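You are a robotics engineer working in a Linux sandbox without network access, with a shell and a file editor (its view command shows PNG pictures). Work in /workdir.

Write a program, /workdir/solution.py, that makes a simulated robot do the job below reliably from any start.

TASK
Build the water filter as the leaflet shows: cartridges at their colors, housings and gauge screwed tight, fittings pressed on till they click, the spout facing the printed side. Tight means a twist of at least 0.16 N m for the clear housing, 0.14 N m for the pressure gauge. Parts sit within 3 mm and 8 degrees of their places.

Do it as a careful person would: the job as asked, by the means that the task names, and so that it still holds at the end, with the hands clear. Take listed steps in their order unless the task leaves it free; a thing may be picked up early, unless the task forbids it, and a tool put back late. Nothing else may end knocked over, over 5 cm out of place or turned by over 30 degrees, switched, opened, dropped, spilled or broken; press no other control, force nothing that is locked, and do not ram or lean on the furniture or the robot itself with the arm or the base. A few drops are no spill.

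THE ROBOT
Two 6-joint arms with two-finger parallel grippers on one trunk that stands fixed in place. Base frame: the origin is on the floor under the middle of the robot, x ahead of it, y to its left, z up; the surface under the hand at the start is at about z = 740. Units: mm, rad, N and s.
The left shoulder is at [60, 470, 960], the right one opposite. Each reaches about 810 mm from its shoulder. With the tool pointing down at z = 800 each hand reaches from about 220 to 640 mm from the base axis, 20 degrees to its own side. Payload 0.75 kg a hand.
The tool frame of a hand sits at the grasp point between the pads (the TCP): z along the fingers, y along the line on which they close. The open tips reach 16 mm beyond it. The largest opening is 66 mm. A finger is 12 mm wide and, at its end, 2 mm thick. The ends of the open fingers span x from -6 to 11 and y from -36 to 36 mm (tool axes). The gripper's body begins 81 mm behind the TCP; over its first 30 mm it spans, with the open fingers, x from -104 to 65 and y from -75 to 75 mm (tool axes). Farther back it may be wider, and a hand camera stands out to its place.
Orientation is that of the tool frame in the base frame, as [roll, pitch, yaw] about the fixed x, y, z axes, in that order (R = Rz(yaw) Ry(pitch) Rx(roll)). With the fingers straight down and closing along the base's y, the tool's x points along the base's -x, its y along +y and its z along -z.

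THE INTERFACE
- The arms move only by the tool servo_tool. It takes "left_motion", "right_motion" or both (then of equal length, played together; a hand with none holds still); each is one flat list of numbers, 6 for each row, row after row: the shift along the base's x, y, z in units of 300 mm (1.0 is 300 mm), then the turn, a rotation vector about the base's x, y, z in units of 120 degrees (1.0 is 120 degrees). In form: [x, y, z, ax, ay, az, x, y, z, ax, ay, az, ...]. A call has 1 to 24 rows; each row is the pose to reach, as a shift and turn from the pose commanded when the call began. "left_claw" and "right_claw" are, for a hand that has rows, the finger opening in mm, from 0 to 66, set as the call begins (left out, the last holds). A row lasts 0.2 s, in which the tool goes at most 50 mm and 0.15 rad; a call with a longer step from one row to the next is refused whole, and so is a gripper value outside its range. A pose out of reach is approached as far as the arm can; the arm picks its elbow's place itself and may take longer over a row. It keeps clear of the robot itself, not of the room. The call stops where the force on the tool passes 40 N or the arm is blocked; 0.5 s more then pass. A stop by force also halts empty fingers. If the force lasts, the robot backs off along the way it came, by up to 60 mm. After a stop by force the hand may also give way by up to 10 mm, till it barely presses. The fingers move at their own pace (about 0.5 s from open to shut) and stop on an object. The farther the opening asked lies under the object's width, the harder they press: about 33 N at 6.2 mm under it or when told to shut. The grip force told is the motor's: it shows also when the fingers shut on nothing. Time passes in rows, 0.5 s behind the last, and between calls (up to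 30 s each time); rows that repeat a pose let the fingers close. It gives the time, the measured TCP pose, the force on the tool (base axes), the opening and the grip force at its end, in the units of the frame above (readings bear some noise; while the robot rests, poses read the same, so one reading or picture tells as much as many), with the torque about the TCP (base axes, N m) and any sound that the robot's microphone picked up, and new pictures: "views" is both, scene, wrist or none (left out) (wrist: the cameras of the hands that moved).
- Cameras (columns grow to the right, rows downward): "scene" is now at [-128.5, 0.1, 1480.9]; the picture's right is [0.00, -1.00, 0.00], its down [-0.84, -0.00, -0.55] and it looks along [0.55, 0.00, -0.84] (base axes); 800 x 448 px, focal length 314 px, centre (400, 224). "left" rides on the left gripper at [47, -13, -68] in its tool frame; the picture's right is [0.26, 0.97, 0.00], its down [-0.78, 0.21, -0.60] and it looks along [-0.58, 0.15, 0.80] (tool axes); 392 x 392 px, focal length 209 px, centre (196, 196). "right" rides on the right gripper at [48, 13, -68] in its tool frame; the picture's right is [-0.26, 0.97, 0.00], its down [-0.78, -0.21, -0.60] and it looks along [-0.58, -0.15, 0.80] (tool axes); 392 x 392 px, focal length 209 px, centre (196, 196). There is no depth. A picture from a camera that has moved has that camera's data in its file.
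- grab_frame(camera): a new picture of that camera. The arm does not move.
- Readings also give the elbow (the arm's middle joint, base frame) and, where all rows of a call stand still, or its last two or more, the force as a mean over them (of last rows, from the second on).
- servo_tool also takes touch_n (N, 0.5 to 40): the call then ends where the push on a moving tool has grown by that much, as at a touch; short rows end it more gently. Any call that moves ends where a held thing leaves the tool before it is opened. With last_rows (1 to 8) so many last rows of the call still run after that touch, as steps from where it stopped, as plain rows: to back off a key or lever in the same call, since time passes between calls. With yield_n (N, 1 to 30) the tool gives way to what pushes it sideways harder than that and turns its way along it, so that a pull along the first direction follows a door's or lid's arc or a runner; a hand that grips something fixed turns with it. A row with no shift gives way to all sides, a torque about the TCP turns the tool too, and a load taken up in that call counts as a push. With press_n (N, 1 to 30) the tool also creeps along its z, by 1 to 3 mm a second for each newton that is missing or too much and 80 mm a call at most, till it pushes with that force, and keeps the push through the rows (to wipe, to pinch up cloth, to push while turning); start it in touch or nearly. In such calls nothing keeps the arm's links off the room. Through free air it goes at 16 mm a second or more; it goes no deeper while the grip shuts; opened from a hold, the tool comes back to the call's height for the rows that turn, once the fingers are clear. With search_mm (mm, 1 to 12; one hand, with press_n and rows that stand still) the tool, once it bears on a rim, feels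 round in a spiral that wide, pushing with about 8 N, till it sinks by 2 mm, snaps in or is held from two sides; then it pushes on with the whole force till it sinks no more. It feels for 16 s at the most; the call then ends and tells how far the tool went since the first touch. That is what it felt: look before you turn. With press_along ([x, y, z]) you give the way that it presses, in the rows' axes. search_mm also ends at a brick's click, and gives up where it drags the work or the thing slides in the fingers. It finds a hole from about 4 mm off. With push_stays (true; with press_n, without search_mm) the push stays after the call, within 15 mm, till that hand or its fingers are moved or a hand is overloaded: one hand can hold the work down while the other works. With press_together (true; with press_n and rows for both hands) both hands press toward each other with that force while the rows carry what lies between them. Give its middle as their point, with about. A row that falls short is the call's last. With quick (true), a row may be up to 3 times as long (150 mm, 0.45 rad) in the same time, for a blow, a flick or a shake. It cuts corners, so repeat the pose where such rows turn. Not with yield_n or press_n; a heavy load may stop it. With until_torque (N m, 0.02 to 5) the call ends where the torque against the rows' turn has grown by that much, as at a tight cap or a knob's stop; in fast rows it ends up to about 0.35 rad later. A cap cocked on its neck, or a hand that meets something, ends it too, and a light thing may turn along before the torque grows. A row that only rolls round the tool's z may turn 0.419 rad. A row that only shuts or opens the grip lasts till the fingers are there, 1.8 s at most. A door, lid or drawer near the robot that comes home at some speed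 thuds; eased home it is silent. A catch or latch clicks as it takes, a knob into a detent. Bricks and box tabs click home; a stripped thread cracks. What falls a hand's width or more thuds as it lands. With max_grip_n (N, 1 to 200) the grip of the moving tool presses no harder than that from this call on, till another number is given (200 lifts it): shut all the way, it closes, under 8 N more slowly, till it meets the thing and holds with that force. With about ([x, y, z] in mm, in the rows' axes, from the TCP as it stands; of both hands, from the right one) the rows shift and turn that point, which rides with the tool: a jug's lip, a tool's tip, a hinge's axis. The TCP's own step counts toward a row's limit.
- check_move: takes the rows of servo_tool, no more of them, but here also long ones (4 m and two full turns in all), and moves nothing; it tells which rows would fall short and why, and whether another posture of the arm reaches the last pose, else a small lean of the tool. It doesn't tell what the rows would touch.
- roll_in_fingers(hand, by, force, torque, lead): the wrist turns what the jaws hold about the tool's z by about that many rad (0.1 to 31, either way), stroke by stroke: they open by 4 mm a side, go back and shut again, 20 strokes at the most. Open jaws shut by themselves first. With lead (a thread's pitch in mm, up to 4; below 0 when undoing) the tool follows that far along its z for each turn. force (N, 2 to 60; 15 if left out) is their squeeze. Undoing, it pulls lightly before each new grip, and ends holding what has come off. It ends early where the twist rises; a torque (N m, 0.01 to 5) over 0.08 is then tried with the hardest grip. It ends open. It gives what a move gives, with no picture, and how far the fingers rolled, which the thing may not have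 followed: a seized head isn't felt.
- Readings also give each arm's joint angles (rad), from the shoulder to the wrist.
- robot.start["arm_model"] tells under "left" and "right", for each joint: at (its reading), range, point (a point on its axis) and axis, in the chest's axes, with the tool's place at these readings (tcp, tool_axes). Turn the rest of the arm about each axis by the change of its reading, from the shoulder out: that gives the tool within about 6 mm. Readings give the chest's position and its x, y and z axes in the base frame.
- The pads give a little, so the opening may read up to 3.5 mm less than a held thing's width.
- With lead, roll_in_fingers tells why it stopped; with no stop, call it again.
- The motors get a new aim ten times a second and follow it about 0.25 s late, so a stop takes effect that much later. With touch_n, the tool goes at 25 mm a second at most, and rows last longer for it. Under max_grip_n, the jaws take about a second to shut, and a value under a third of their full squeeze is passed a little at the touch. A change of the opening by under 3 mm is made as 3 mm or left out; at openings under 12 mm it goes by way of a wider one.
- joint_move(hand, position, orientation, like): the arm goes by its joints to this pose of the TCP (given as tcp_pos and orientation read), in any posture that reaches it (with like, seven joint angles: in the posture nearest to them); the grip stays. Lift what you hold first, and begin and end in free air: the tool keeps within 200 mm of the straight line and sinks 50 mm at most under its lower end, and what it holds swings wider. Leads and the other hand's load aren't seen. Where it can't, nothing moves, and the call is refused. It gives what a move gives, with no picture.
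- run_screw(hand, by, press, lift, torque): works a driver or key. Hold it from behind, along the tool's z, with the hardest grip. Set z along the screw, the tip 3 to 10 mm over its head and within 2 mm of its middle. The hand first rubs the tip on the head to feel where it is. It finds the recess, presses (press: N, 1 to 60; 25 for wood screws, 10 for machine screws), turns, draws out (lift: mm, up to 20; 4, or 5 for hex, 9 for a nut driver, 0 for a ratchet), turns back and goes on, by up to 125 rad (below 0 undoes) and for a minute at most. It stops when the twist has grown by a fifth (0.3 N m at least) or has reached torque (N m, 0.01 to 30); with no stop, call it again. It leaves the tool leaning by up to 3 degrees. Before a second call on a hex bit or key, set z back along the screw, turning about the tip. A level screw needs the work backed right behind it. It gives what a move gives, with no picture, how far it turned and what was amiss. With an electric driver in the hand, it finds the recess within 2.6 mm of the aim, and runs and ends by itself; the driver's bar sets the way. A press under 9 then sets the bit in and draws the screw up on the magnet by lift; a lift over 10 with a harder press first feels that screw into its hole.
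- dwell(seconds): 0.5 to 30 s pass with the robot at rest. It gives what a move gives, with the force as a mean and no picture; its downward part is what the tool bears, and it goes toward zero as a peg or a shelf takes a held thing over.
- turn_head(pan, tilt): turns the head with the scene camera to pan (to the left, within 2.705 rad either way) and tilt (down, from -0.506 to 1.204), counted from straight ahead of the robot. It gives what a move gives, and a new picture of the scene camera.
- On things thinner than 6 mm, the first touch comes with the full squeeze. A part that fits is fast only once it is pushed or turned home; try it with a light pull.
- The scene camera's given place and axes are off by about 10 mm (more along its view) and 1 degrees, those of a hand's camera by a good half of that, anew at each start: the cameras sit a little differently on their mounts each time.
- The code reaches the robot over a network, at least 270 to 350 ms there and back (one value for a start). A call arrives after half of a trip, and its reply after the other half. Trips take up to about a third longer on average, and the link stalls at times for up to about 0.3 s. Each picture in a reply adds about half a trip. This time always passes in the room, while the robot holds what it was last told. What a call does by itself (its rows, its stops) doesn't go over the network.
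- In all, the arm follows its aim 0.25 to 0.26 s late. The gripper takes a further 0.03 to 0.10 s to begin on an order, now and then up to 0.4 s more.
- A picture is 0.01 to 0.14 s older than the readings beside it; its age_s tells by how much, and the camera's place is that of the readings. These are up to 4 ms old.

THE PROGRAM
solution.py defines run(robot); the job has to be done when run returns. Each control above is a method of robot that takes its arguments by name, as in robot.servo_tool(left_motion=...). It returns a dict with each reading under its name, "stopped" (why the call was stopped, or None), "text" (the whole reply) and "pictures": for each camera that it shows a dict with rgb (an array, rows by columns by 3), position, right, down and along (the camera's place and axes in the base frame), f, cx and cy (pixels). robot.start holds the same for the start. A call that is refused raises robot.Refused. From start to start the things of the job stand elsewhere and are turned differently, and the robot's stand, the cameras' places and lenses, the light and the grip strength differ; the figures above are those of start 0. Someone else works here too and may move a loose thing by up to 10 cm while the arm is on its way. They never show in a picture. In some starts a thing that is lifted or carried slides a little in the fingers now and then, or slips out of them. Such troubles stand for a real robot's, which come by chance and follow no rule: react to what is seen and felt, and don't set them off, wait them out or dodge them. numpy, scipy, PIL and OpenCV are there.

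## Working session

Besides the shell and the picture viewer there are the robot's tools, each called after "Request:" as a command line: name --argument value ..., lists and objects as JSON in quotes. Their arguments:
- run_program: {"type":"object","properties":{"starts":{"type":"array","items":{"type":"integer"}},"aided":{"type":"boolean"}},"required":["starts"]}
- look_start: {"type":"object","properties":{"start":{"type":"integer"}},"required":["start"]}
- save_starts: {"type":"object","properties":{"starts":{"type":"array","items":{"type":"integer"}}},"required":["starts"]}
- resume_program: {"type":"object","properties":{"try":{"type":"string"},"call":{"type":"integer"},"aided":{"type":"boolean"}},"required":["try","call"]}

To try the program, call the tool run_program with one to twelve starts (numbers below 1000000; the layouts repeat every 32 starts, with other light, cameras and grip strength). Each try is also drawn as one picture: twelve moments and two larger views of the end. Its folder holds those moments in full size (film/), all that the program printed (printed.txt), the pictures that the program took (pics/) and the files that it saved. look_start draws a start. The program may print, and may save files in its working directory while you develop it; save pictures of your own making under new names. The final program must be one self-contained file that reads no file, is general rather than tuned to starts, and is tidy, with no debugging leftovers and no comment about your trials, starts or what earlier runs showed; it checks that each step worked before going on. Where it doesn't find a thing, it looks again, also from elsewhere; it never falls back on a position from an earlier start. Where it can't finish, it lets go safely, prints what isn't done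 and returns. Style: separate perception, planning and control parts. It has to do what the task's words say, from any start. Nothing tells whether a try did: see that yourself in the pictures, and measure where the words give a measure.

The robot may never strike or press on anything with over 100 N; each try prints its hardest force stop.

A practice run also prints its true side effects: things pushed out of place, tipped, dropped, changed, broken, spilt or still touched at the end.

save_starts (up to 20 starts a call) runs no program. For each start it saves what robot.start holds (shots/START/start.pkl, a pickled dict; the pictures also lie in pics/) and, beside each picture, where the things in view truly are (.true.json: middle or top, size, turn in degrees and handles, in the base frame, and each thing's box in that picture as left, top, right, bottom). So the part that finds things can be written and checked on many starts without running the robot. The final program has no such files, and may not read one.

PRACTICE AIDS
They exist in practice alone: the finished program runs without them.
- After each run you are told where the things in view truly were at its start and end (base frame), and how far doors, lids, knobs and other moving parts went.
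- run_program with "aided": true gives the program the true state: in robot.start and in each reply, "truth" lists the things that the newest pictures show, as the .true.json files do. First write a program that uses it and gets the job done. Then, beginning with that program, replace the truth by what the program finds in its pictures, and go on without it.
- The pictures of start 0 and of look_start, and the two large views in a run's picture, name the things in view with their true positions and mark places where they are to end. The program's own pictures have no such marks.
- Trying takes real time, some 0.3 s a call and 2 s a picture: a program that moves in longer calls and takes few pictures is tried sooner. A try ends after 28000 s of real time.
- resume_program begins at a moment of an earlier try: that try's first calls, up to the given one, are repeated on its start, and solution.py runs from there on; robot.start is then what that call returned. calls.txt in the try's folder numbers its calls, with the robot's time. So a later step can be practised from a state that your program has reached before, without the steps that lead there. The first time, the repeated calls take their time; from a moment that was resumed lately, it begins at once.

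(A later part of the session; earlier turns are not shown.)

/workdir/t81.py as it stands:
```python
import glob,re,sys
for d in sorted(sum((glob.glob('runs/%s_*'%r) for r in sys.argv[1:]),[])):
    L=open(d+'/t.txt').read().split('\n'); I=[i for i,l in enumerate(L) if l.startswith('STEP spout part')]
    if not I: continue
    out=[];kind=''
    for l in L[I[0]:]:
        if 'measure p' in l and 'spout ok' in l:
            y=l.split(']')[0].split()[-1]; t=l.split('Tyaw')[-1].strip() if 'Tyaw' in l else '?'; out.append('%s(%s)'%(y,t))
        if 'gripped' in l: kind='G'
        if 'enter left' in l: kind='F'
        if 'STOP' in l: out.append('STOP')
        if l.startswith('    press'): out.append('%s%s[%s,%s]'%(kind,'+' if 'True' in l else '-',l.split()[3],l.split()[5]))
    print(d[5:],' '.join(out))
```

Request:
run_program --starts '[33,35,37,38,40,44,47,48,50,51]' --aided true

```text
start 33: the program ran to its end; ended at 677 s after 295 calls; force stops 0; side effects: none; picture: runs/044_start33/film.png
truly, at the start (base frame, mm): filter base middle [479.0, -22.0, 775.0], turned 90.0 degrees; rubber seal middle [359.0, 66.0, 744.0], turned -109.0 degrees; white cartridge middle [670.0, 236.0, 785.0], turned -91.0 degrees; blue centering cap middle [622.0, 14.0, 748.0], turned 171.0 degrees; rubber seal middle [412.0, 159.0, 744.0], turned -4.0 degrees; black cartridge middle [638.0, 518.0, 785.0], turned -148.0 degrees; blue centering cap middle [506.0, 291.0, 748.0], turned 7.0 degrees; rubber seal middle [359.0, 215.0, 744.0], turned 110.0 degrees; orange cartridge middle [526.0, 219.0, 785.0], turned 51.0 degrees; blue centering cap middle [630.0, 370.0, 748.0], turned 87.0 degrees; inlet elbow middle [341.0, -77.0, 749.0], turned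 48.0 degrees; red port cap middle [455.0, -232.0, 749.0], turned -111.0 degrees; green flow knob middle [346.0, 2.0, 751.0], turned 5.0 degrees; pressure gauge middle [579.0, -228.0, 756.0], turned 129.0 degrees; clear housing middle [633.0, -125.0, 768.0], turned 176.0 degrees; clear housing middle [728.0, -257.0, 768.0], turned -133.0 degrees
truly, at the end (base frame, mm): filter base middle [377.0, -25.0, 775.0], turned 88.0 degrees; rubber seal middle [483.0, -539.0, 744.0], turned -124.0 degrees; white cartridge middle [670.0, 236.0, 785.0], turned -91.0 degrees; blue centering cap middle [622.0, 14.0, 748.0], turned 171.0 degrees; rubber seal middle [412.0, 159.0, 744.0], turned -4.0 degrees; black cartridge middle [638.0, 518.0, 785.0], turned -148.0 degrees; blue centering cap middle [506.0, 291.0, 748.0], turned 7.0 degrees; rubber seal middle [359.0, 215.0, 744.0], turned 110.0 degrees; orange cartridge middle [526.0, 219.0, 785.0], turned 51.0 degrees; blue centering cap middle [630.0, 370.0, 748.0], turned 87.0 degrees; inlet elbow middle [356.0, -534.0, 755.0], turned -140.0 degrees; red port cap middle [455.0, -232.0, 749.0], turned -111.0 degrees; green flow knob middle [511.0, 435.0, 751.0], turned 5.0 degrees; pressure gauge middle [579.0, -228.0, 756.0], turned 129.0 degrees; clear housing middle [633.0, -125.0, 768.0], turned 176.0 degrees; clear housing middle [728.0, -257.0, 768.0], turned -133.0 degrees
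Not done, or not surely: inlet elbow, red port cap, green flow knob, pressure gauge, rubber seal of stage 1, rubber seal of stage 2, rubber seal of stage 3, white cartridge of stage 1, black cartridge of stage 2, orange cartridge of stage 3, blue cap of stage 1, blue cap of stage 2, blue cap of stage 3, clear housing of stage 1, clear housing of stage 2, clear housing of stage 3

start 35: the program ran to its end; ended at 779 s after 322 calls; force stops 0; side effects: none; picture: runs/044_start35/film.png
truly, at the start (base frame, mm): filter base middle [429.0, -41.0, 775.0], turned 175.0 degrees; rubber seal middle [589.0, 182.0, 744.0], turned -179.0 degrees; white cartridge middle [389.0, 231.0, 785.0], turned -54.0 degrees; blue centering cap middle [269.0, 103.0, 748.0], turned 14.0 degrees; rubber seal middle [426.0, 349.0, 744.0], turned -48.0 degrees; black cartridge middle [266.0, 304.0, 785.0], turned 88.0 degrees; blue centering cap middle [523.0, 255.0, 748.0], turned -27.0 degrees; rubber seal middle [272.0, 230.0, 744.0], turned 73.0 degrees; orange cartridge middle [497.0, 165.0, 785.0], turned -12.0 degrees; blue centering cap middle [518.0, 345.0, 748.0], turned -41.0 degrees; inlet elbow middle [361.0, -155.0, 749.0], turned -10.0 degrees; red port cap middle [245.0, -256.0, 749.0], turned 28.0 degrees; green flow knob middle [288.0, -187.0, 751.0], turned -142.0 degrees; pressure gauge middle [502.0, -337.0, 756.0], turned -65.0 degrees; clear housing middle [554.0, -209.0, 768.0], turned 50.0 degrees; clear housing middle [651.0, -329.0, 768.0], turned -170.0 degrees
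truly, at the end (base frame, mm): filter base middle [326.0, 8.0, 775.0], turned 96.0 degrees; white cartridge middle [389.0, 231.0, 785.0], turned -54.0 degrees; blue centering cap middle [462.0, 586.0, 748.0], turned 29.0 degrees; rubber seal middle [426.0, 349.0, 744.0], turned -48.0 degrees; black cartridge middle [266.0, 304.0, 785.0], turned 88.0 degrees; blue centering cap middle [523.0, 255.0, 748.0], turned -27.0 degrees; rubber seal middle [272.0, 230.0, 744.0], turned 73.0 degrees; orange cartridge middle [497.0, 165.0, 785.0], turned -12.0 degrees; blue centering cap middle [518.0, 345.0, 748.0], turned -41.0 degrees; inlet elbow middle [289.0, -594.0, 755.0], turned -59.0 degrees; red port cap middle [245.0, -256.0, 749.0], turned 28.0 degrees; green flow knob middle [288.0, -187.0, 751.0], turned -142.0 degrees; pressure gauge middle [502.0, -337.0, 756.0], turned -65.0 degrees; clear housing middle [554.0, -209.0, 768.0], turned 50.0 degrees; clear housing middle [651.0, -329.0, 768.0], turned -170.0 degrees; clear housing middle [591.0, -437.0, 768.0], turned 156.0 degrees
Mishap: the base is not where it was
Not done, or not surely: inlet elbow, red port cap, green flow knob, pressure gauge, rubber seal of stage 1, rubber seal of stage 2, rubber seal of stage 3, white cartridge of stage 1, black cartridge of stage 2, orange cartridge of stage 3, blue cap of stage 1, blue cap of stage 2, blue cap of stage 3, clear housing of stage 1, clear housing of stage 2, clear housing of stage 3

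start 37: the program ran to its end; ended at 684 s after 292 calls; force stops 0; side effects: none; picture: runs/044_start37/film.png
truly, at the start (base frame, mm): filter base middle [498.0, 158.0, 775.0], turned 88.0 degrees; rubber seal middle [306.0, 224.0, 744.0], turned -114.0 degrees; white cartridge middle [578.0, 425.0, 785.0], turned 167.0 degrees; blue centering cap middle [426.0, 389.0, 748.0], turned -157.0 degrees; rubber seal middle [341.0, 329.0, 744.0], turned 37.0 degrees; black cartridge middle [668.0, 489.0, 785.0], turned 129.0 degrees; blue centering cap middle [373.0, 159.0, 748.0], turned 98.0 degrees; rubber seal middle [336.0, 428.0, 744.0], turned 52.0 degrees; orange cartridge middle [661.0, 291.0, 785.0], turned 37.0 degrees; blue centering cap middle [382.0, 543.0, 748.0], turned 109.0 degrees; inlet elbow middle [292.0, 95.0, 749.0], turned 75.0 degrees; red port cap middle [371.0, 74.0, 749.0], turned 23.0 degrees; green flow knob middle [379.0, -3.0, 751.0], turned 65.0 degrees; pressure gauge middle [403.0, -75.0, 756.0], turned -178.0 degrees; clear housing middle [587.0, -69.0, 768.0], turned -158.0 degrees; clear housing middle [644.0, -173.0, 768.0], turned 175.0 degrees
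truly, at the end (base frame, mm): filter base middle [496.0, 245.0, 775.0], turned 66.0 degrees; rubber seal middle [306.0, 224.0, 744.0], turned -114.0 degrees; white cartridge middle [578.0, 425.0, 785.0], turned 167.0 degrees; blue centering cap middle [426.0, 389.0, 748.0], turned -157.0 degrees; rubber seal middle [341.0, 329.0, 744.0], turned 37.0 degrees; black cartridge middle [668.0, 489.0, 785.0], turned 129.0 degrees; blue centering cap middle [549.0, 603.0, 748.0], turned -127.0 degrees; rubber seal middle [336.0, 428.0, 744.0], turned 52.0 degrees; orange cartridge middle [661.0, 291.0, 785.0], turned 37.0 degrees; blue centering cap middle [382.0, 543.0, 748.0], turned 109.0 degrees; inlet elbow middle [292.0, 95.0, 749.0], turned 75.0 degrees; red port cap middle [371.0, 74.0, 749.0], turned 23.0 degrees; green flow knob middle [379.0, -3.0, 751.0], turned 65.0 degrees; pressure gauge middle [403.0, -75.0, 756.0], turned -178.0 degrees; clear housing middle [587.0, -69.0, 768.0], turned -158.0 degrees; clear housing middle [644.0, -173.0, 768.0], turned 175.0 degrees
Not done, or not surely: inlet elbow, red port cap, green flow knob, pressure gauge, rubber seal of stage 1, rubber seal of stage 2, rubber seal of stage 3, white cartridge of stage 1, black cartridge of stage 2, orange cartridge of stage 3, blue cap of stage 1, blue cap of stage 2, blue cap of stage 3, clear housing of stage 1, clear housing of stage 2, clear housing of stage 3

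start 38: the program ran to its end; ended at 680 s after 300 calls; force stops 0; side effects: none; picture: runs/044_start38/film.png
truly, at the start (base frame, mm): filter base middle [370.0, -18.0, 775.0], turned 120.0 degrees; rubber seal middle [370.0, 363.0, 744.0], turned -166.0 degrees; white cartridge middle [366.0, 208.0, 785.0], turned -15.0 degrees; blue centering cap middle [281.0, 256.0, 748.0], turned 158.0 degrees; rubber seal middle [347.0, 288.0, 744.0], turned -158.0 degrees; black cartridge middle [507.0, 336.0, 785.0], turned 95.0 degrees; blue centering cap middle [461.0, 193.0, 748.0], turned 64.0 degrees; rubber seal middle [470.0, 469.0, 744.0], turned 118.0 degrees; orange cartridge middle [585.0, 136.0, 785.0], turned 163.0 degrees; blue centering cap middle [629.0, 341.0, 748.0], turned -168.0 degrees; inlet elbow middle [262.0, -286.0, 749.0], turned 101.0 degrees; red port cap middle [360.0, -450.0, 749.0], turned 6.0 degrees; green flow knob middle [485.0, -419.0, 751.0], turned 44.0 degrees; pressure gauge middle [326.0, -313.0, 756.0], turned -70.0 degrees; clear housing middle [547.0, -230.0, 768.0], turned 0.0 degrees; clear housing middle [498.0, -310.0, 768.0], turned 167.0 degrees
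truly, at the end (base frame, mm): filter base middle [351.0, -3.0, 775.0], turned 68.0 degrees; rubber seal middle [370.0, 363.0, 744.0], turned -166.0 degrees; white cartridge middle [366.0, 208.0, 785.0], turned -15.0 degrees; blue centering cap middle [281.0, 256.0, 748.0], turned 158.0 degrees; rubber seal middle [347.0, 288.0, 744.0], turned -158.0 degrees; black cartridge middle [507.0, 336.0, 785.0], turned 95.0 degrees; blue centering cap middle [461.0, 193.0, 748.0], turned 64.0 degrees; rubber seal middle [470.0, 469.0, 744.0], turned 118.0 degrees; orange cartridge middle [585.0, 136.0, 785.0], turned 163.0 degrees; blue centering cap middle [629.0, 341.0, 748.0], turned -168.0 degrees; inlet elbow middle [262.0, -286.0, 749.0], turned 101.0 degrees; red port cap middle [360.0, -450.0, 749.0], turned 6.0 degrees; green flow knob middle [485.0, -419.0, 751.0], turned 44.0 degrees; pressure gauge middle [326.0, -313.0, 756.0], turned -70.0 degrees; clear housing middle [547.0, -230.0, 768.0], turned 0.0 degrees; clear housing middle [498.0, -310.0, 768.0], turned 167.0 degrees
Not done, or not surely: inlet elbow, red port cap, green flow knob, pressure gauge, rubber seal of stage 1, rubber seal of stage 2, rubber seal of stage 3, white cartridge of stage 1, black cartridge of stage 2, orange cartridge of stage 3, blue cap of stage 1, blue cap of stage 2, blue cap of stage 3, clear housing of stage 1, clear housing of stage 2, clear housing of stage 3

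start 40: the program ran to its end; ended at 588 s after 268 calls; force stops 0; side effects: none; picture: runs/044_start40/film.png
truly, at the start (base frame, mm): filter base middle [491.0, 57.0, 775.0], turned 69.0 degrees; rubber seal middle [566.0, 282.0, 744.0], turned 41.0 degrees; white cartridge middle [485.0, 462.0, 785.0], turned -145.0 degrees; blue centering cap middle [317.0, 204.0, 748.0], turned -58.0 degrees; rubber seal middle [355.0, 334.0, 744.0], turned 176.0 degrees; black cartridge middle [580.0, 454.0, 785.0], turned 36.0 degrees; blue centering cap middle [272.0, 131.0, 748.0], turned 2.0 degrees; rubber seal middle [353.0, 537.0, 744.0], turned -151.0 degrees; orange cartridge middle [536.0, 380.0, 785.0], turned -95.0 degrees; blue centering cap middle [449.0, 577.0, 748.0], turned 34.0 degrees; inlet elbow middle [323.0, -194.0, 749.0], turned -139.0 degrees; red port cap middle [456.0, -394.0, 749.0], turned -125.0 degrees; green flow knob middle [253.0, 49.0, 751.0], turned -13.0 degrees; pressure gauge middle [393.0, -188.0, 756.0], turned 56.0 degrees; clear housing middle [489.0, -167.0, 805.0], turned 11.0 degrees; clear housing middle [640.0, -219.0, 768.0], turned -177.0 degrees
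truly, at the end (base frame, mm): filter base middle [367.0, 31.0, 775.0], turned 60.0 degrees; rubber seal middle [566.0, 282.0, 744.0], turned 41.0 degrees; white cartridge middle [485.0, 462.0, 785.0], turned -145.0 degrees; blue centering cap middle [317.0, 204.0, 748.0], turned -58.0 degrees; rubber seal middle [355.0, 334.0, 744.0], turned 176.0 degrees; black cartridge middle [580.0, 454.0, 785.0], turned 36.0 degrees; blue centering cap middle [272.0, 131.0, 748.0], turned 2.0 degrees; rubber seal middle [353.0, 537.0, 744.0], turned -151.0 degrees; orange cartridge middle [536.0, 380.0, 785.0], turned -95.0 degrees; blue centering cap middle [449.0, 577.0, 748.0], turned 34.0 degrees; inlet elbow middle [323.0, -194.0, 749.0], turned -139.0 degrees; red port cap middle [456.0, -394.0, 749.0], turned -125.0 degrees; green flow knob middle [253.0, 49.0, 751.0], turned -13.0 degrees; pressure gauge middle [393.0, -188.0, 756.0], turned 56.0 degrees; clear housing middle [489.0, -167.0, 805.0], turned 11.0 degrees; clear housing middle [640.0, -219.0, 768.0], turned -177.0 degrees
Mishap: stopped in row 7 (left hand): the held thing left the tool; the commanded pose is now the measured one
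Not done, or not surely: inlet elbow, red port cap, green flow knob, pressure gauge, rubber seal of stage 1, rubber seal of stage 2, rubber seal of stage 3, white cartridge of stage 1, black cartridge of stage 2, orange cartridge of stage 3, blue cap of stage 1, blue cap of stage 2, blue cap of stage 3, clear housing of stage 1, clear housing of stage 2, clear housing of stage 3

start 44: the program ran to its end; ended at 554 s after 231 calls; force stops 0; side effects: none; picture: runs/044_start44/film.png
truly, at the start (base frame, mm): filter base middle [455.0, 50.0, 775.0], turned -90.0 degrees; rubber seal middle [347.0, -11.0, 744.0], turned 79.0 degrees; white cartridge middle [445.0, 393.0, 785.0], turned 5.0 degrees; blue centering cap middle [596.0, 29.0, 748.0], turned 140.0 degrees; rubber seal middle [258.0, 240.0, 744.0], turned 80.0 degrees; black cartridge middle [632.0, 392.0, 785.0], turned 63.0 degrees; blue centering cap middle [409.0, 481.0, 748.0], turned -38.0 degrees; rubber seal middle [387.0, 366.0, 744.0], turned 141.0 degrees; orange cartridge middle [458.0, 286.0, 785.0], turned -87.0 degrees; blue centering cap middle [285.0, 151.0, 748.0], turned 33.0 degrees; inlet elbow middle [241.0, -100.0, 749.0], turned 78.0 degrees; red port cap middle [260.0, -272.0, 749.0], turned -22.0 degrees; green flow knob middle [661.0, -337.0, 751.0], turned 57.0 degrees; pressure gauge middle [309.0, -212.0, 756.0], turned 94.0 degrees; clear housing middle [527.0, -164.0, 768.0], turned 161.0 degrees; clear housing middle [456.0, -282.0, 768.0], turned -23.0 degrees
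truly, at the end (base frame, mm): filter base middle [420.0, 178.0, 775.0], turned -70.0 degrees; rubber seal middle [347.0, -11.0, 744.0], turned 79.0 degrees; white cartridge middle [445.0, 393.0, 785.0], turned 5.0 degrees; blue centering cap middle [329.0, 600.0, 748.0], turned 80.0 degrees; rubber seal middle [258.0, 240.0, 744.0], turned 80.0 degrees; black cartridge middle [632.0, 392.0, 785.0], turned 63.0 degrees; blue centering cap middle [409.0, 481.0, 748.0], turned -38.0 degrees; rubber seal middle [387.0, 366.0, 744.0], turned 141.0 degrees; orange cartridge middle [599.0, 598.0, 785.0], turned -38.0 degrees; blue centering cap middle [285.0, 151.0, 748.0], turned 33.0 degrees; inlet elbow middle [241.0, -100.0, 749.0], turned 78.0 degrees; red port cap middle [260.0, -272.0, 749.0], turned -22.0 degrees; green flow knob middle [661.0, -337.0, 751.0], turned 57.0 degrees; pressure gauge middle [309.0, -212.0, 756.0], turned 94.0 degrees; clear housing middle [527.0, -164.0, 768.0], turned 161.0 degrees; clear housing middle [456.0, -282.0, 768.0], turned -23.0 degrees
Not done, or not surely: inlet elbow, red port cap, green flow knob, pressure gauge, rubber seal of stage 1, rubber seal of stage 2, rubber seal of stage 3, white cartridge of stage 1, black cartridge of stage 2, orange cartridge of stage 3, blue cap of stage 1, blue cap of stage 2, blue cap of stage 3, clear housing of stage 1, clear housing of stage 2, clear housing of stage 3

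start 47: the program ran to its end; ended at 489 s after 202 calls; force stops 0; side effects: none; picture: runs/044_start47/film.png
truly, at the start (base frame, mm): filter base middle [389.0, 25.0, 775.0], turned -85.0 degrees; rubber seal middle [254.0, 138.0, 744.0], turned 90.0 degrees; white cartridge middle [489.0, 358.0, 785.0], turned 5.0 degrees; blue centering cap middle [249.0, -38.0, 748.0], turned -164.0 degrees; rubber seal middle [338.0, 282.0, 744.0], turned -156.0 degrees; black cartridge middle [516.0, 516.0, 785.0], turned 87.0 degrees; blue centering cap middle [428.0, 237.0, 748.0], turned 22.0 degrees; rubber seal middle [283.0, 376.0, 744.0], turned -114.0 degrees; orange cartridge middle [519.0, 253.0, 785.0], turned -68.0 degrees; blue centering cap middle [235.0, 82.0, 748.0], turned 88.0 degrees; inlet elbow middle [239.0, -187.0, 749.0], turned 96.0 degrees; red port cap middle [528.0, -24.0, 749.0], turned 28.0 degrees; green flow knob middle [532.0, -200.0, 751.0], turned -150.0 degrees; pressure gauge middle [354.0, -305.0, 756.0], turned 163.0 degrees; clear housing middle [423.0, -221.0, 768.0], turned 173.0 degrees; clear housing middle [535.0, -363.0, 768.0], turned -43.0 degrees
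truly, at the end (base frame, mm): filter base middle [365.0, 23.0, 775.0], turned -84.0 degrees; rubber seal middle [254.0, 138.0, 744.0], turned 90.0 degrees; white cartridge middle [489.0, 358.0, 785.0], turned 5.0 degrees; blue centering cap middle [249.0, -38.0, 748.0], turned -164.0 degrees; rubber seal middle [338.0, 282.0, 744.0], turned -156.0 degrees; black cartridge middle [516.0, 516.0, 785.0], turned 87.0 degrees; blue centering cap middle [428.0, 237.0, 748.0], turned 22.0 degrees; rubber seal middle [283.0, 376.0, 744.0], turned -114.0 degrees; orange cartridge middle [519.0, 253.0, 785.0], turned -68.0 degrees; blue centering cap middle [235.0, 82.0, 748.0], turned 88.0 degrees; inlet elbow middle [239.0, -187.0, 749.0], turned 96.0 degrees; red port cap middle [528.0, -24.0, 749.0], turned 28.0 degrees; green flow knob middle [532.0, -200.0, 751.0], turned -150.0 degrees; pressure gauge middle [354.0, -305.0, 756.0], turned 163.0 degrees; clear housing middle [423.0, -221.0, 768.0], turned 173.0 degrees; clear housing middle [535.0, -363.0, 768.0], turned -43.0 degrees
Not done, or not surely: inlet elbow, red port cap, green flow knob, pressure gauge, rubber seal of stage 1, rubber seal of stage 2, rubber seal of stage 3, white cartridge of stage 1, black cartridge of stage 2, orange cartridge of stage 3, blue cap of stage 1, blue cap of stage 2, blue cap of stage 3, clear housing of stage 1, clear housing of stage 2, clear housing of stage 3

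start 48: the program ran to its end; ended at 549 s after 229 calls; force stops 0; side effects: none; picture: runs/044_start48/film.png
truly, at the start (base frame, mm): filter base middle [459.0, 88.0, 775.0], turned -59.0 degrees; rubber seal middle [268.0, 98.0, 744.0], turned 179.0 degrees; white cartridge middle [370.0, 440.0, 785.0], turned -162.0 degrees; blue centering cap middle [287.0, 511.0, 748.0], turned 72.0 degrees; rubber seal middle [375.0, 293.0, 744.0], turned -5.0 degrees; black cartridge middle [497.0, 390.0, 785.0], turned 89.0 degrees; blue centering cap middle [362.0, 538.0, 748.0], turned -109.0 degrees; rubber seal middle [508.0, 461.0, 744.0], turned -54.0 degrees; orange cartridge middle [471.0, 305.0, 785.0], turned -40.0 degrees; blue centering cap middle [286.0, 440.0, 748.0], turned 83.0 degrees; inlet elbow middle [369.0, -379.0, 749.0], turned 102.0 degrees; red port cap middle [392.0, -117.0, 749.0], turned -99.0 degrees; green flow knob middle [267.0, 40.0, 751.0], turned -132.0 degrees; pressure gauge middle [304.0, -170.0, 756.0], turned 56.0 degrees; clear housing middle [624.0, -130.0, 768.0], turned 6.0 degrees; clear housing middle [667.0, -224.0, 768.0], turned -179.0 degrees
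truly, at the end (base frame, mm): filter base middle [379.0, 169.0, 775.0], turned -62.0 degrees; rubber seal middle [268.0, 98.0, 744.0], turned 179.0 degrees; white cartridge middle [370.0, 440.0, 785.0], turned -162.0 degrees; blue centering cap middle [287.0, 511.0, 748.0], turned 72.0 degrees; rubber seal middle [475.0, 597.0, 744.0], turned 130.0 degrees; black cartridge middle [497.0, 390.0, 785.0], turned 89.0 degrees; blue centering cap middle [362.0, 538.0, 748.0], turned -109.0 degrees; rubber seal middle [508.0, 461.0, 744.0], turned -54.0 degrees; orange cartridge middle [471.0, 305.0, 785.0], turned -40.0 degrees; blue centering cap middle [286.0, 440.0, 748.0], turned 83.0 degrees; inlet elbow middle [369.0, -379.0, 749.0], turned 102.0 degrees; red port cap middle [392.0, -117.0, 749.0], turned -99.0 degrees; green flow knob middle [267.0, 40.0, 751.0], turned -132.0 degrees; pressure gauge middle [304.0, -170.0, 756.0], turned 56.0 degrees; clear housing middle [624.0, -130.0, 768.0], turned 6.0 degrees; clear housing middle [667.0, -224.0, 768.0], turned -179.0 degrees
Not done, or not surely: inlet elbow, red port cap, green flow knob, pressure gauge, rubber seal of stage 1, rubber seal of stage 2, rubber seal of stage 3, white cartridge of stage 1, black cartridge of stage 2, orange cartridge of stage 3, blue cap of stage 1, blue cap of stage 2, blue cap of stage 3, clear housing of stage 1, clear housing of stage 2, clear housing of stage 3

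start 50: the program ran to its end; ended at 623 s after 240 calls; force stops 0; side effects: none; picture: runs/044_start50/film.png
truly, at the start (base frame, mm): filter base middle [403.0, 4.0, 775.0], turned -123.0 degrees; rubber seal middle [206.0, 203.0, 744.0], turned -3.0 degrees; white cartridge middle [338.0, 284.0, 785.0], turned 60.0 degrees; blue centering cap middle [214.0, -25.0, 748.0], turned 171.0 degrees; rubber seal middle [257.0, 261.0, 744.0], turned 36.0 degrees; black cartridge middle [632.0, 290.0, 785.0], turned -89.0 degrees; blue centering cap middle [425.0, 334.0, 748.0], turned -12.0 degrees; rubber seal middle [239.0, 341.0, 744.0], turned 107.0 degrees; orange cartridge middle [456.0, 213.0, 785.0], turned -163.0 degrees; blue centering cap middle [319.0, 410.0, 748.0], turned -113.0 degrees; inlet elbow middle [217.0, -196.0, 749.0], turned 145.0 degrees; red port cap middle [242.0, -323.0, 749.0], turned 11.0 degrees; green flow knob middle [387.0, -233.0, 751.0], turned -60.0 degrees; pressure gauge middle [316.0, -248.0, 756.0], turned -32.0 degrees; clear housing middle [534.0, -264.0, 768.0], turned -90.0 degrees; clear housing middle [460.0, -316.0, 805.0], turned -87.0 degrees
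truly, at the end (base frame, mm): filter base middle [336.0, 46.0, 775.0], turned -84.0 degrees; white cartridge middle [338.0, 284.0, 785.0], turned 60.0 degrees; blue centering cap middle [214.0, -25.0, 748.0], turned 171.0 degrees; rubber seal middle [257.0, 261.0, 744.0], turned 36.0 degrees; black cartridge middle [632.0, 290.0, 785.0], turned -89.0 degrees; blue centering cap middle [425.0, 334.0, 748.0], turned -12.0 degrees; rubber seal middle [239.0, 341.0, 744.0], turned 107.0 degrees; orange cartridge middle [456.0, 213.0, 785.0], turned -163.0 degrees; blue centering cap middle [319.0, 410.0, 748.0], turned -113.0 degrees; inlet elbow middle [217.0, -196.0, 749.0], turned 145.0 degrees; red port cap middle [242.0, -323.0, 749.0], turned 11.0 degrees; green flow knob middle [387.0, -233.0, 751.0], turned -60.0 degrees; pressure gauge middle [316.0, -248.0, 756.0], turned -32.0 degrees; clear housing middle [534.0, -264.0, 768.0], turned -90.0 degrees; clear housing middle [460.0, -316.0, 805.0], turned -87.0 degrees; clear housing middle [568.0, -433.0, 768.0], turned 49.0 degrees
Not done, or not surely: inlet elbow, red port cap, green flow knob, pressure gauge, rubber seal of stage 1, rubber seal of stage 2, rubber seal of stage 3, white cartridge of stage 1, black cartridge of stage 2, orange cartridge of stage 3, blue cap of stage 1, blue cap of stage 2, blue cap of stage 3, clear housing of stage 1, clear housing of stage 2, clear housing of stage 3

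start 51: the program ran to its end; ended at 472 s after 200 calls; force stops 0; side effects: none; picture: runs/044_start51/film.png
truly, at the start (base frame, mm): filter base middle [448.0, 115.0, 775.0], turned -92.0 degrees; rubber seal middle [540.0, 345.0, 744.0], turned 87.0 degrees; white cartridge middle [460.0, 394.0, 785.0], turned 26.0 degrees; blue centering cap middle [262.0, 336.0, 748.0], turned 27.0 degrees; rubber seal middle [272.0, 552.0, 744.0], turned 108.0 degrees; black cartridge middle [551.0, 492.0, 785.0], turned -56.0 degrees; blue centering cap middle [586.0, 74.0, 748.0], turned -146.0 degrees; rubber seal middle [306.0, 96.0, 744.0], turned 176.0 degrees; orange cartridge middle [356.0, 317.0, 785.0], turned -54.0 degrees; blue centering cap middle [435.0, 472.0, 748.0], turned 99.0 degrees; inlet elbow middle [705.0, -182.0, 749.0], turned 147.0 degrees; red port cap middle [290.0, 152.0, 749.0], turned -42.0 degrees; green flow knob middle [270.0, -15.0, 751.0], turned 97.0 degrees; pressure gauge middle [274.0, -217.0, 756.0], turned -38.0 degrees; clear housing middle [400.0, -132.0, 768.0], turned -51.0 degrees; clear housing middle [561.0, -166.0, 768.0], turned 108.0 degrees
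truly, at the end (base frame, mm): filter base middle [427.0, 164.0, 775.0], turned -102.0 degrees; rubber seal middle [540.0, 345.0, 744.0], turned 87.0 degrees; white cartridge middle [460.0, 394.0, 785.0], turned 26.0 degrees; blue centering cap middle [262.0, 336.0, 748.0], turned 27.0 degrees; rubber seal middle [272.0, 552.0, 744.0], turned 108.0 degrees; black cartridge middle [551.0, 492.0, 785.0], turned -56.0 degrees; blue centering cap middle [586.0, 74.0, 748.0], turned -146.0 degrees; rubber seal middle [306.0, 96.0, 744.0], turned 176.0 degrees; orange cartridge middle [356.0, 317.0, 785.0], turned -54.0 degrees; blue centering cap middle [435.0, 472.0, 748.0], turned 99.0 degrees; inlet elbow middle [705.0, -182.0, 749.0], turned 147.0 degrees; red port cap middle [290.0, 152.0, 749.0], turned -42.0 degrees; green flow knob middle [270.0, -15.0, 751.0], turned 97.0 degrees; pressure gauge middle [274.0, -217.0, 756.0], turned -38.0 degrees; clear housing middle [400.0, -132.0, 768.0], turned -51.0 degrees; clear housing middle [561.0, -166.0, 768.0], turned 108.0 degrees
Not done, or not surely: inlet elbow, red port cap, green flow knob, pressure gauge, rubber seal of stage 1, rubber seal of stage 2, rubber seal of stage 3, white cartridge of stage 1, black cartridge of stage 2, orange cartridge of stage 3, blue cap of stage 1, blue cap of stage 2, blue cap of stage 3, clear housing of stage 1, clear housing of stage 2, clear housing of stage 3
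```

```bash
cd /workdir; python3 t81.py 044 | cut -c1-220; python3 t82.py runs/044 | awk '/^044/{print; n=0; next} {n++; if(n==2||n==3) print; a[n%5]=$0}' | cut -c1-120;  grep -B8 -A3 "base is not where" runs/044_start35/t.txt | cut -c1-150
```

```text
044_start33 0.1(?) F+[-1.5,17.1] -0.2(?)
044_start35 2.7(?) F+[-1.1,18.9] 3.9(?)
044_start37 -3.4(?) -3.4(?) -3.7(?) -0.3(?) F+[-1.8,16.5] -0.1(?)
044_start38 4.3(?) 0.6(?) F+[-1.2,13.4] 0.1(?)
044_start40 0.3(?) F+[-1.4,5.6] 3.9(?)
044_start44 3.5(?) 1.5(?) F+[-1.3,7.0] 2.3(?)
044_start47 0.5(?) F+[-1.3,15.5] 1.7(?)
044_start48 0.8(?) F+[-1.4,22.2] 1.4(?)
044_start50 2.5(?) F+[-0.9,9.9] -5.1(?)
044_start51 3.6(?) 1.3(?) F+[-1.2,11.0] 1.5(?)
044_start33 before 0.1 after -0.2 q [58. 57. 49. -1. 42.  5.] lean 30
      272 [ 4.5 -0.1  3.2] [ 0. -0.  0.] [-12.  -1.   9.] 14.3
      273 [3.6 0.1 3.2] [0.2 0.4 0.1] [-19.   0.   8.] 14.3
044_start35 before 2.7 after 3.9 q [ -60.   42.   79.   25.   79. -135.] lean 29
      305 [-0.  -1.3  2.8] [ 0. -0.  0.] [2. 4. 9.] 14.0
      306 [ 0.3 -1.2  2.5] [0.1 0.7 0.8] [-4. -1. 13.] 14.0
044_start37 before -0.3 after -0.1 q [-20.  35.  92.  35.  35. -67.] lean 30
      274 [1.4 0.6 2.9] [ 0. -0.  0.] [-1.  1. 10.] 14.1
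      275 [1.2 1.3 2.4] [-0.4  0.4  0.5] [-6.  2. 10.] 14.1
044_start38 before 0.6 after 0.1 q [57. 59. 46. -4. 45.  6.] lean 30
      279 [ 2.1 -0.6  2.7] [-0. -0. -0.] [-14.   0.   9.] 13.9
      280 [ 1.2 -0.5  2.6] [ 0.2  0.3 -0. ] [-19.  -0.   9.] 13.9
044_start40 before 0.3 after 3.9 q [-53.  40.  84.  40.  49. -85.] lean 30
      255 [ 0.7 -0.5  3. ] [ 0. -0.  0.] [-5. 11. 10.] 14.0
      256 [0.3 0.2 1.6] [-0.4  0.9  0.8] [-2.  0. 10.] 13.5
044_start44 before 1.5 after 2.3 q [-43.  37.  89. -36.  34.  65.] lean 31
      215 [2.2 0.2 2.9] [-0. -0. -0.] [-10.  -6.   9.] 14.8
      216 [2.2 0.2 2.6] [ 0.4  0.1 -0.6] [-1.  2. 12.] 14.8
044_start47 before 0.5 after 1.7 q [-61.  49.  65. -18.  39.  29.] lean 30
      179 [ 1.6 -0.5  3. ] [-0. -0. -0.] [-5. -2. 10.] 14.2
      180 [ 1.1 -0.8  2.7] [ 0.6  0.5 -0.6] [-16.  -4.  10.] 14.2
044_start48 before 0.8 after 1.4 q [-43.  37.  88. -38.  39.  74.] lean 31
      208 [2.9 1.1 3.3] [0. 0. 0.] [-5. -5. 10.] 14.7
      209 [2.8 1.  3.1] [ 0.4  0.3 -0.5] [-5. -2. 12.] 14.7
044_start50 before 2.5 after -5.1 q [-62.  44.  76. -16.  37.  34.] lean 30
      220 [1.8 0.7 2.6] [ 0. -0. -0.] [-12.  -5.   9.] 14.0
      221 [1.6 0.5 2.5] [ 0.3  0.2 -0.4] [-4. -1.  8.] 14.0
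044_start51 before 1.3 after 1.5 q [ 54.  45.  74.  29.  41. -60.] lean 30
      181 [ 1.  -1.1  2.7] [ 0.  0. -0.] [-7.  5. 10.] 14.1
      182 [ 1.2 -0.8  2.5] [-0.5  0.2  0.5] [-1. -2. 12.] 14.1
    base p40 share 0.93 n241 moved [-0.1  0.4  0. ] est-true [1.  0.5] 0.1
    held p40 spout share 0.77 n188 [-0.1 -0.3  0.7 -0.2  0.5 -0.2] notruth
    enter left 0.1 [ 0.6 -0.6  3.9 -0.1 -0.3  0.2] F -0.3 q [ 56.  58.  57.  48.  38. -74.] [237 p40 643s]
    glide left -0.2 [-0.1 -0.5  0.2  0.3  0.3 -0.1] F -1.9 [239 p40 645s]
    base p41 FAIL share 0.67 n224 moved [-0. -0. -0.] est-true [1.  0.5] 0.1
    base p41 FAIL share 0.14 n34 moved [0. 0. 0.] est-true [-32.8 160.4] 58.2
    held p42 spout share 0.91 n220 [ 0.   0.1 -0.   0.1 -0.1  0.2] notruth
    glide left 2.3 [-1.8 -0.8 -2.3 -0.2  0.6  0.2] F 10.2 [249 p42 686s]
!! Mishap: the base is not where it was [252 p42 690s]
STEP spout    [257 p42 695s]
    base p43 share 0.99 n192 moved [-0.3  0.   0. ] est-true [1.  0.2] 0.1
    refine p44 spout r5 ok share 0.89 n157 [ 356.7 -434.2] rest 0 notruth
```

```bash
cd /workdir; ls; wc -l src/*.py
```

```text
__pycache__
adj.py
ba.py
ba2.py
basep.pkl
build.py
cal.pkl
cal2.pkl
cals.pkl
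ctl.py
dbg.txt
dev.py
dv.py
e1.py
e2.py
e3.py
e4.py
e5.py
e6.py
ed.py
fake.py
fing.py
fit.py
fric.py
fric2.py
held_cases.pkl
hs.py
kin.py
kin2.py
lay.py
layouts.pkl
lib0.py
lint.py
mont.py
parts_ba.py
pics
runs
shots
sim.py
simA.txt
simB.txt
simB2.txt
simsum.py
solution.py
sp.py
sq.py
src
start0
t1.py
t10.py
t11.py
t12.py
t13.py
t14.py
t15.py
t16.py
t17.py
t18.py
t19.py
t2.py
t20.py
t21.py
t22.py
t23.py
t24.py
t25.py
t26.py
t27.py
t28.py
t29.py
t3.py
t30.py
t31.py
t32.py
t33.py
t34.py
t35.py
t36.py
t37.py
t38.py
t39.py
t4.py
t40.py
t41.py
t42.py
t43.py
t44.py
t45.py
t46.py
t47.py
t48.py
t49.py
t5.py
t50.py
t51.py
t52.py
t52off.txt
t53.py
t54.py
t6.py
t60.py
t61.pkl
t61.py
t62.py
t63.py
t64.py
t65.py
t66.py
t67.py
t68.py
t69.py
t7.py
t70.py
t71.py
t72.py
t73.py
t74.py
t75.py
t76.py
t77.py
t78.py
t79.py
t8.py
t80.py
t81.py
t82.py
t83.py
t84.py
t85.py
t86.py
t9.py
tab.py
v
wf.py
x_drop.py
x_exp.py
x_gap.py
x_only.py
x_sp.py
   115 src/00_geometry.py
   147 src/10_models.py
   198 src/12_parts.py
   353 src/20_view.py
    91 src/22_calibration.py
   332 src/24_world.py
   154 src/30_space.py
   370 src/32_planner.py
   279 src/40_control.py
   581 src/50_job.py
  2620 total
```

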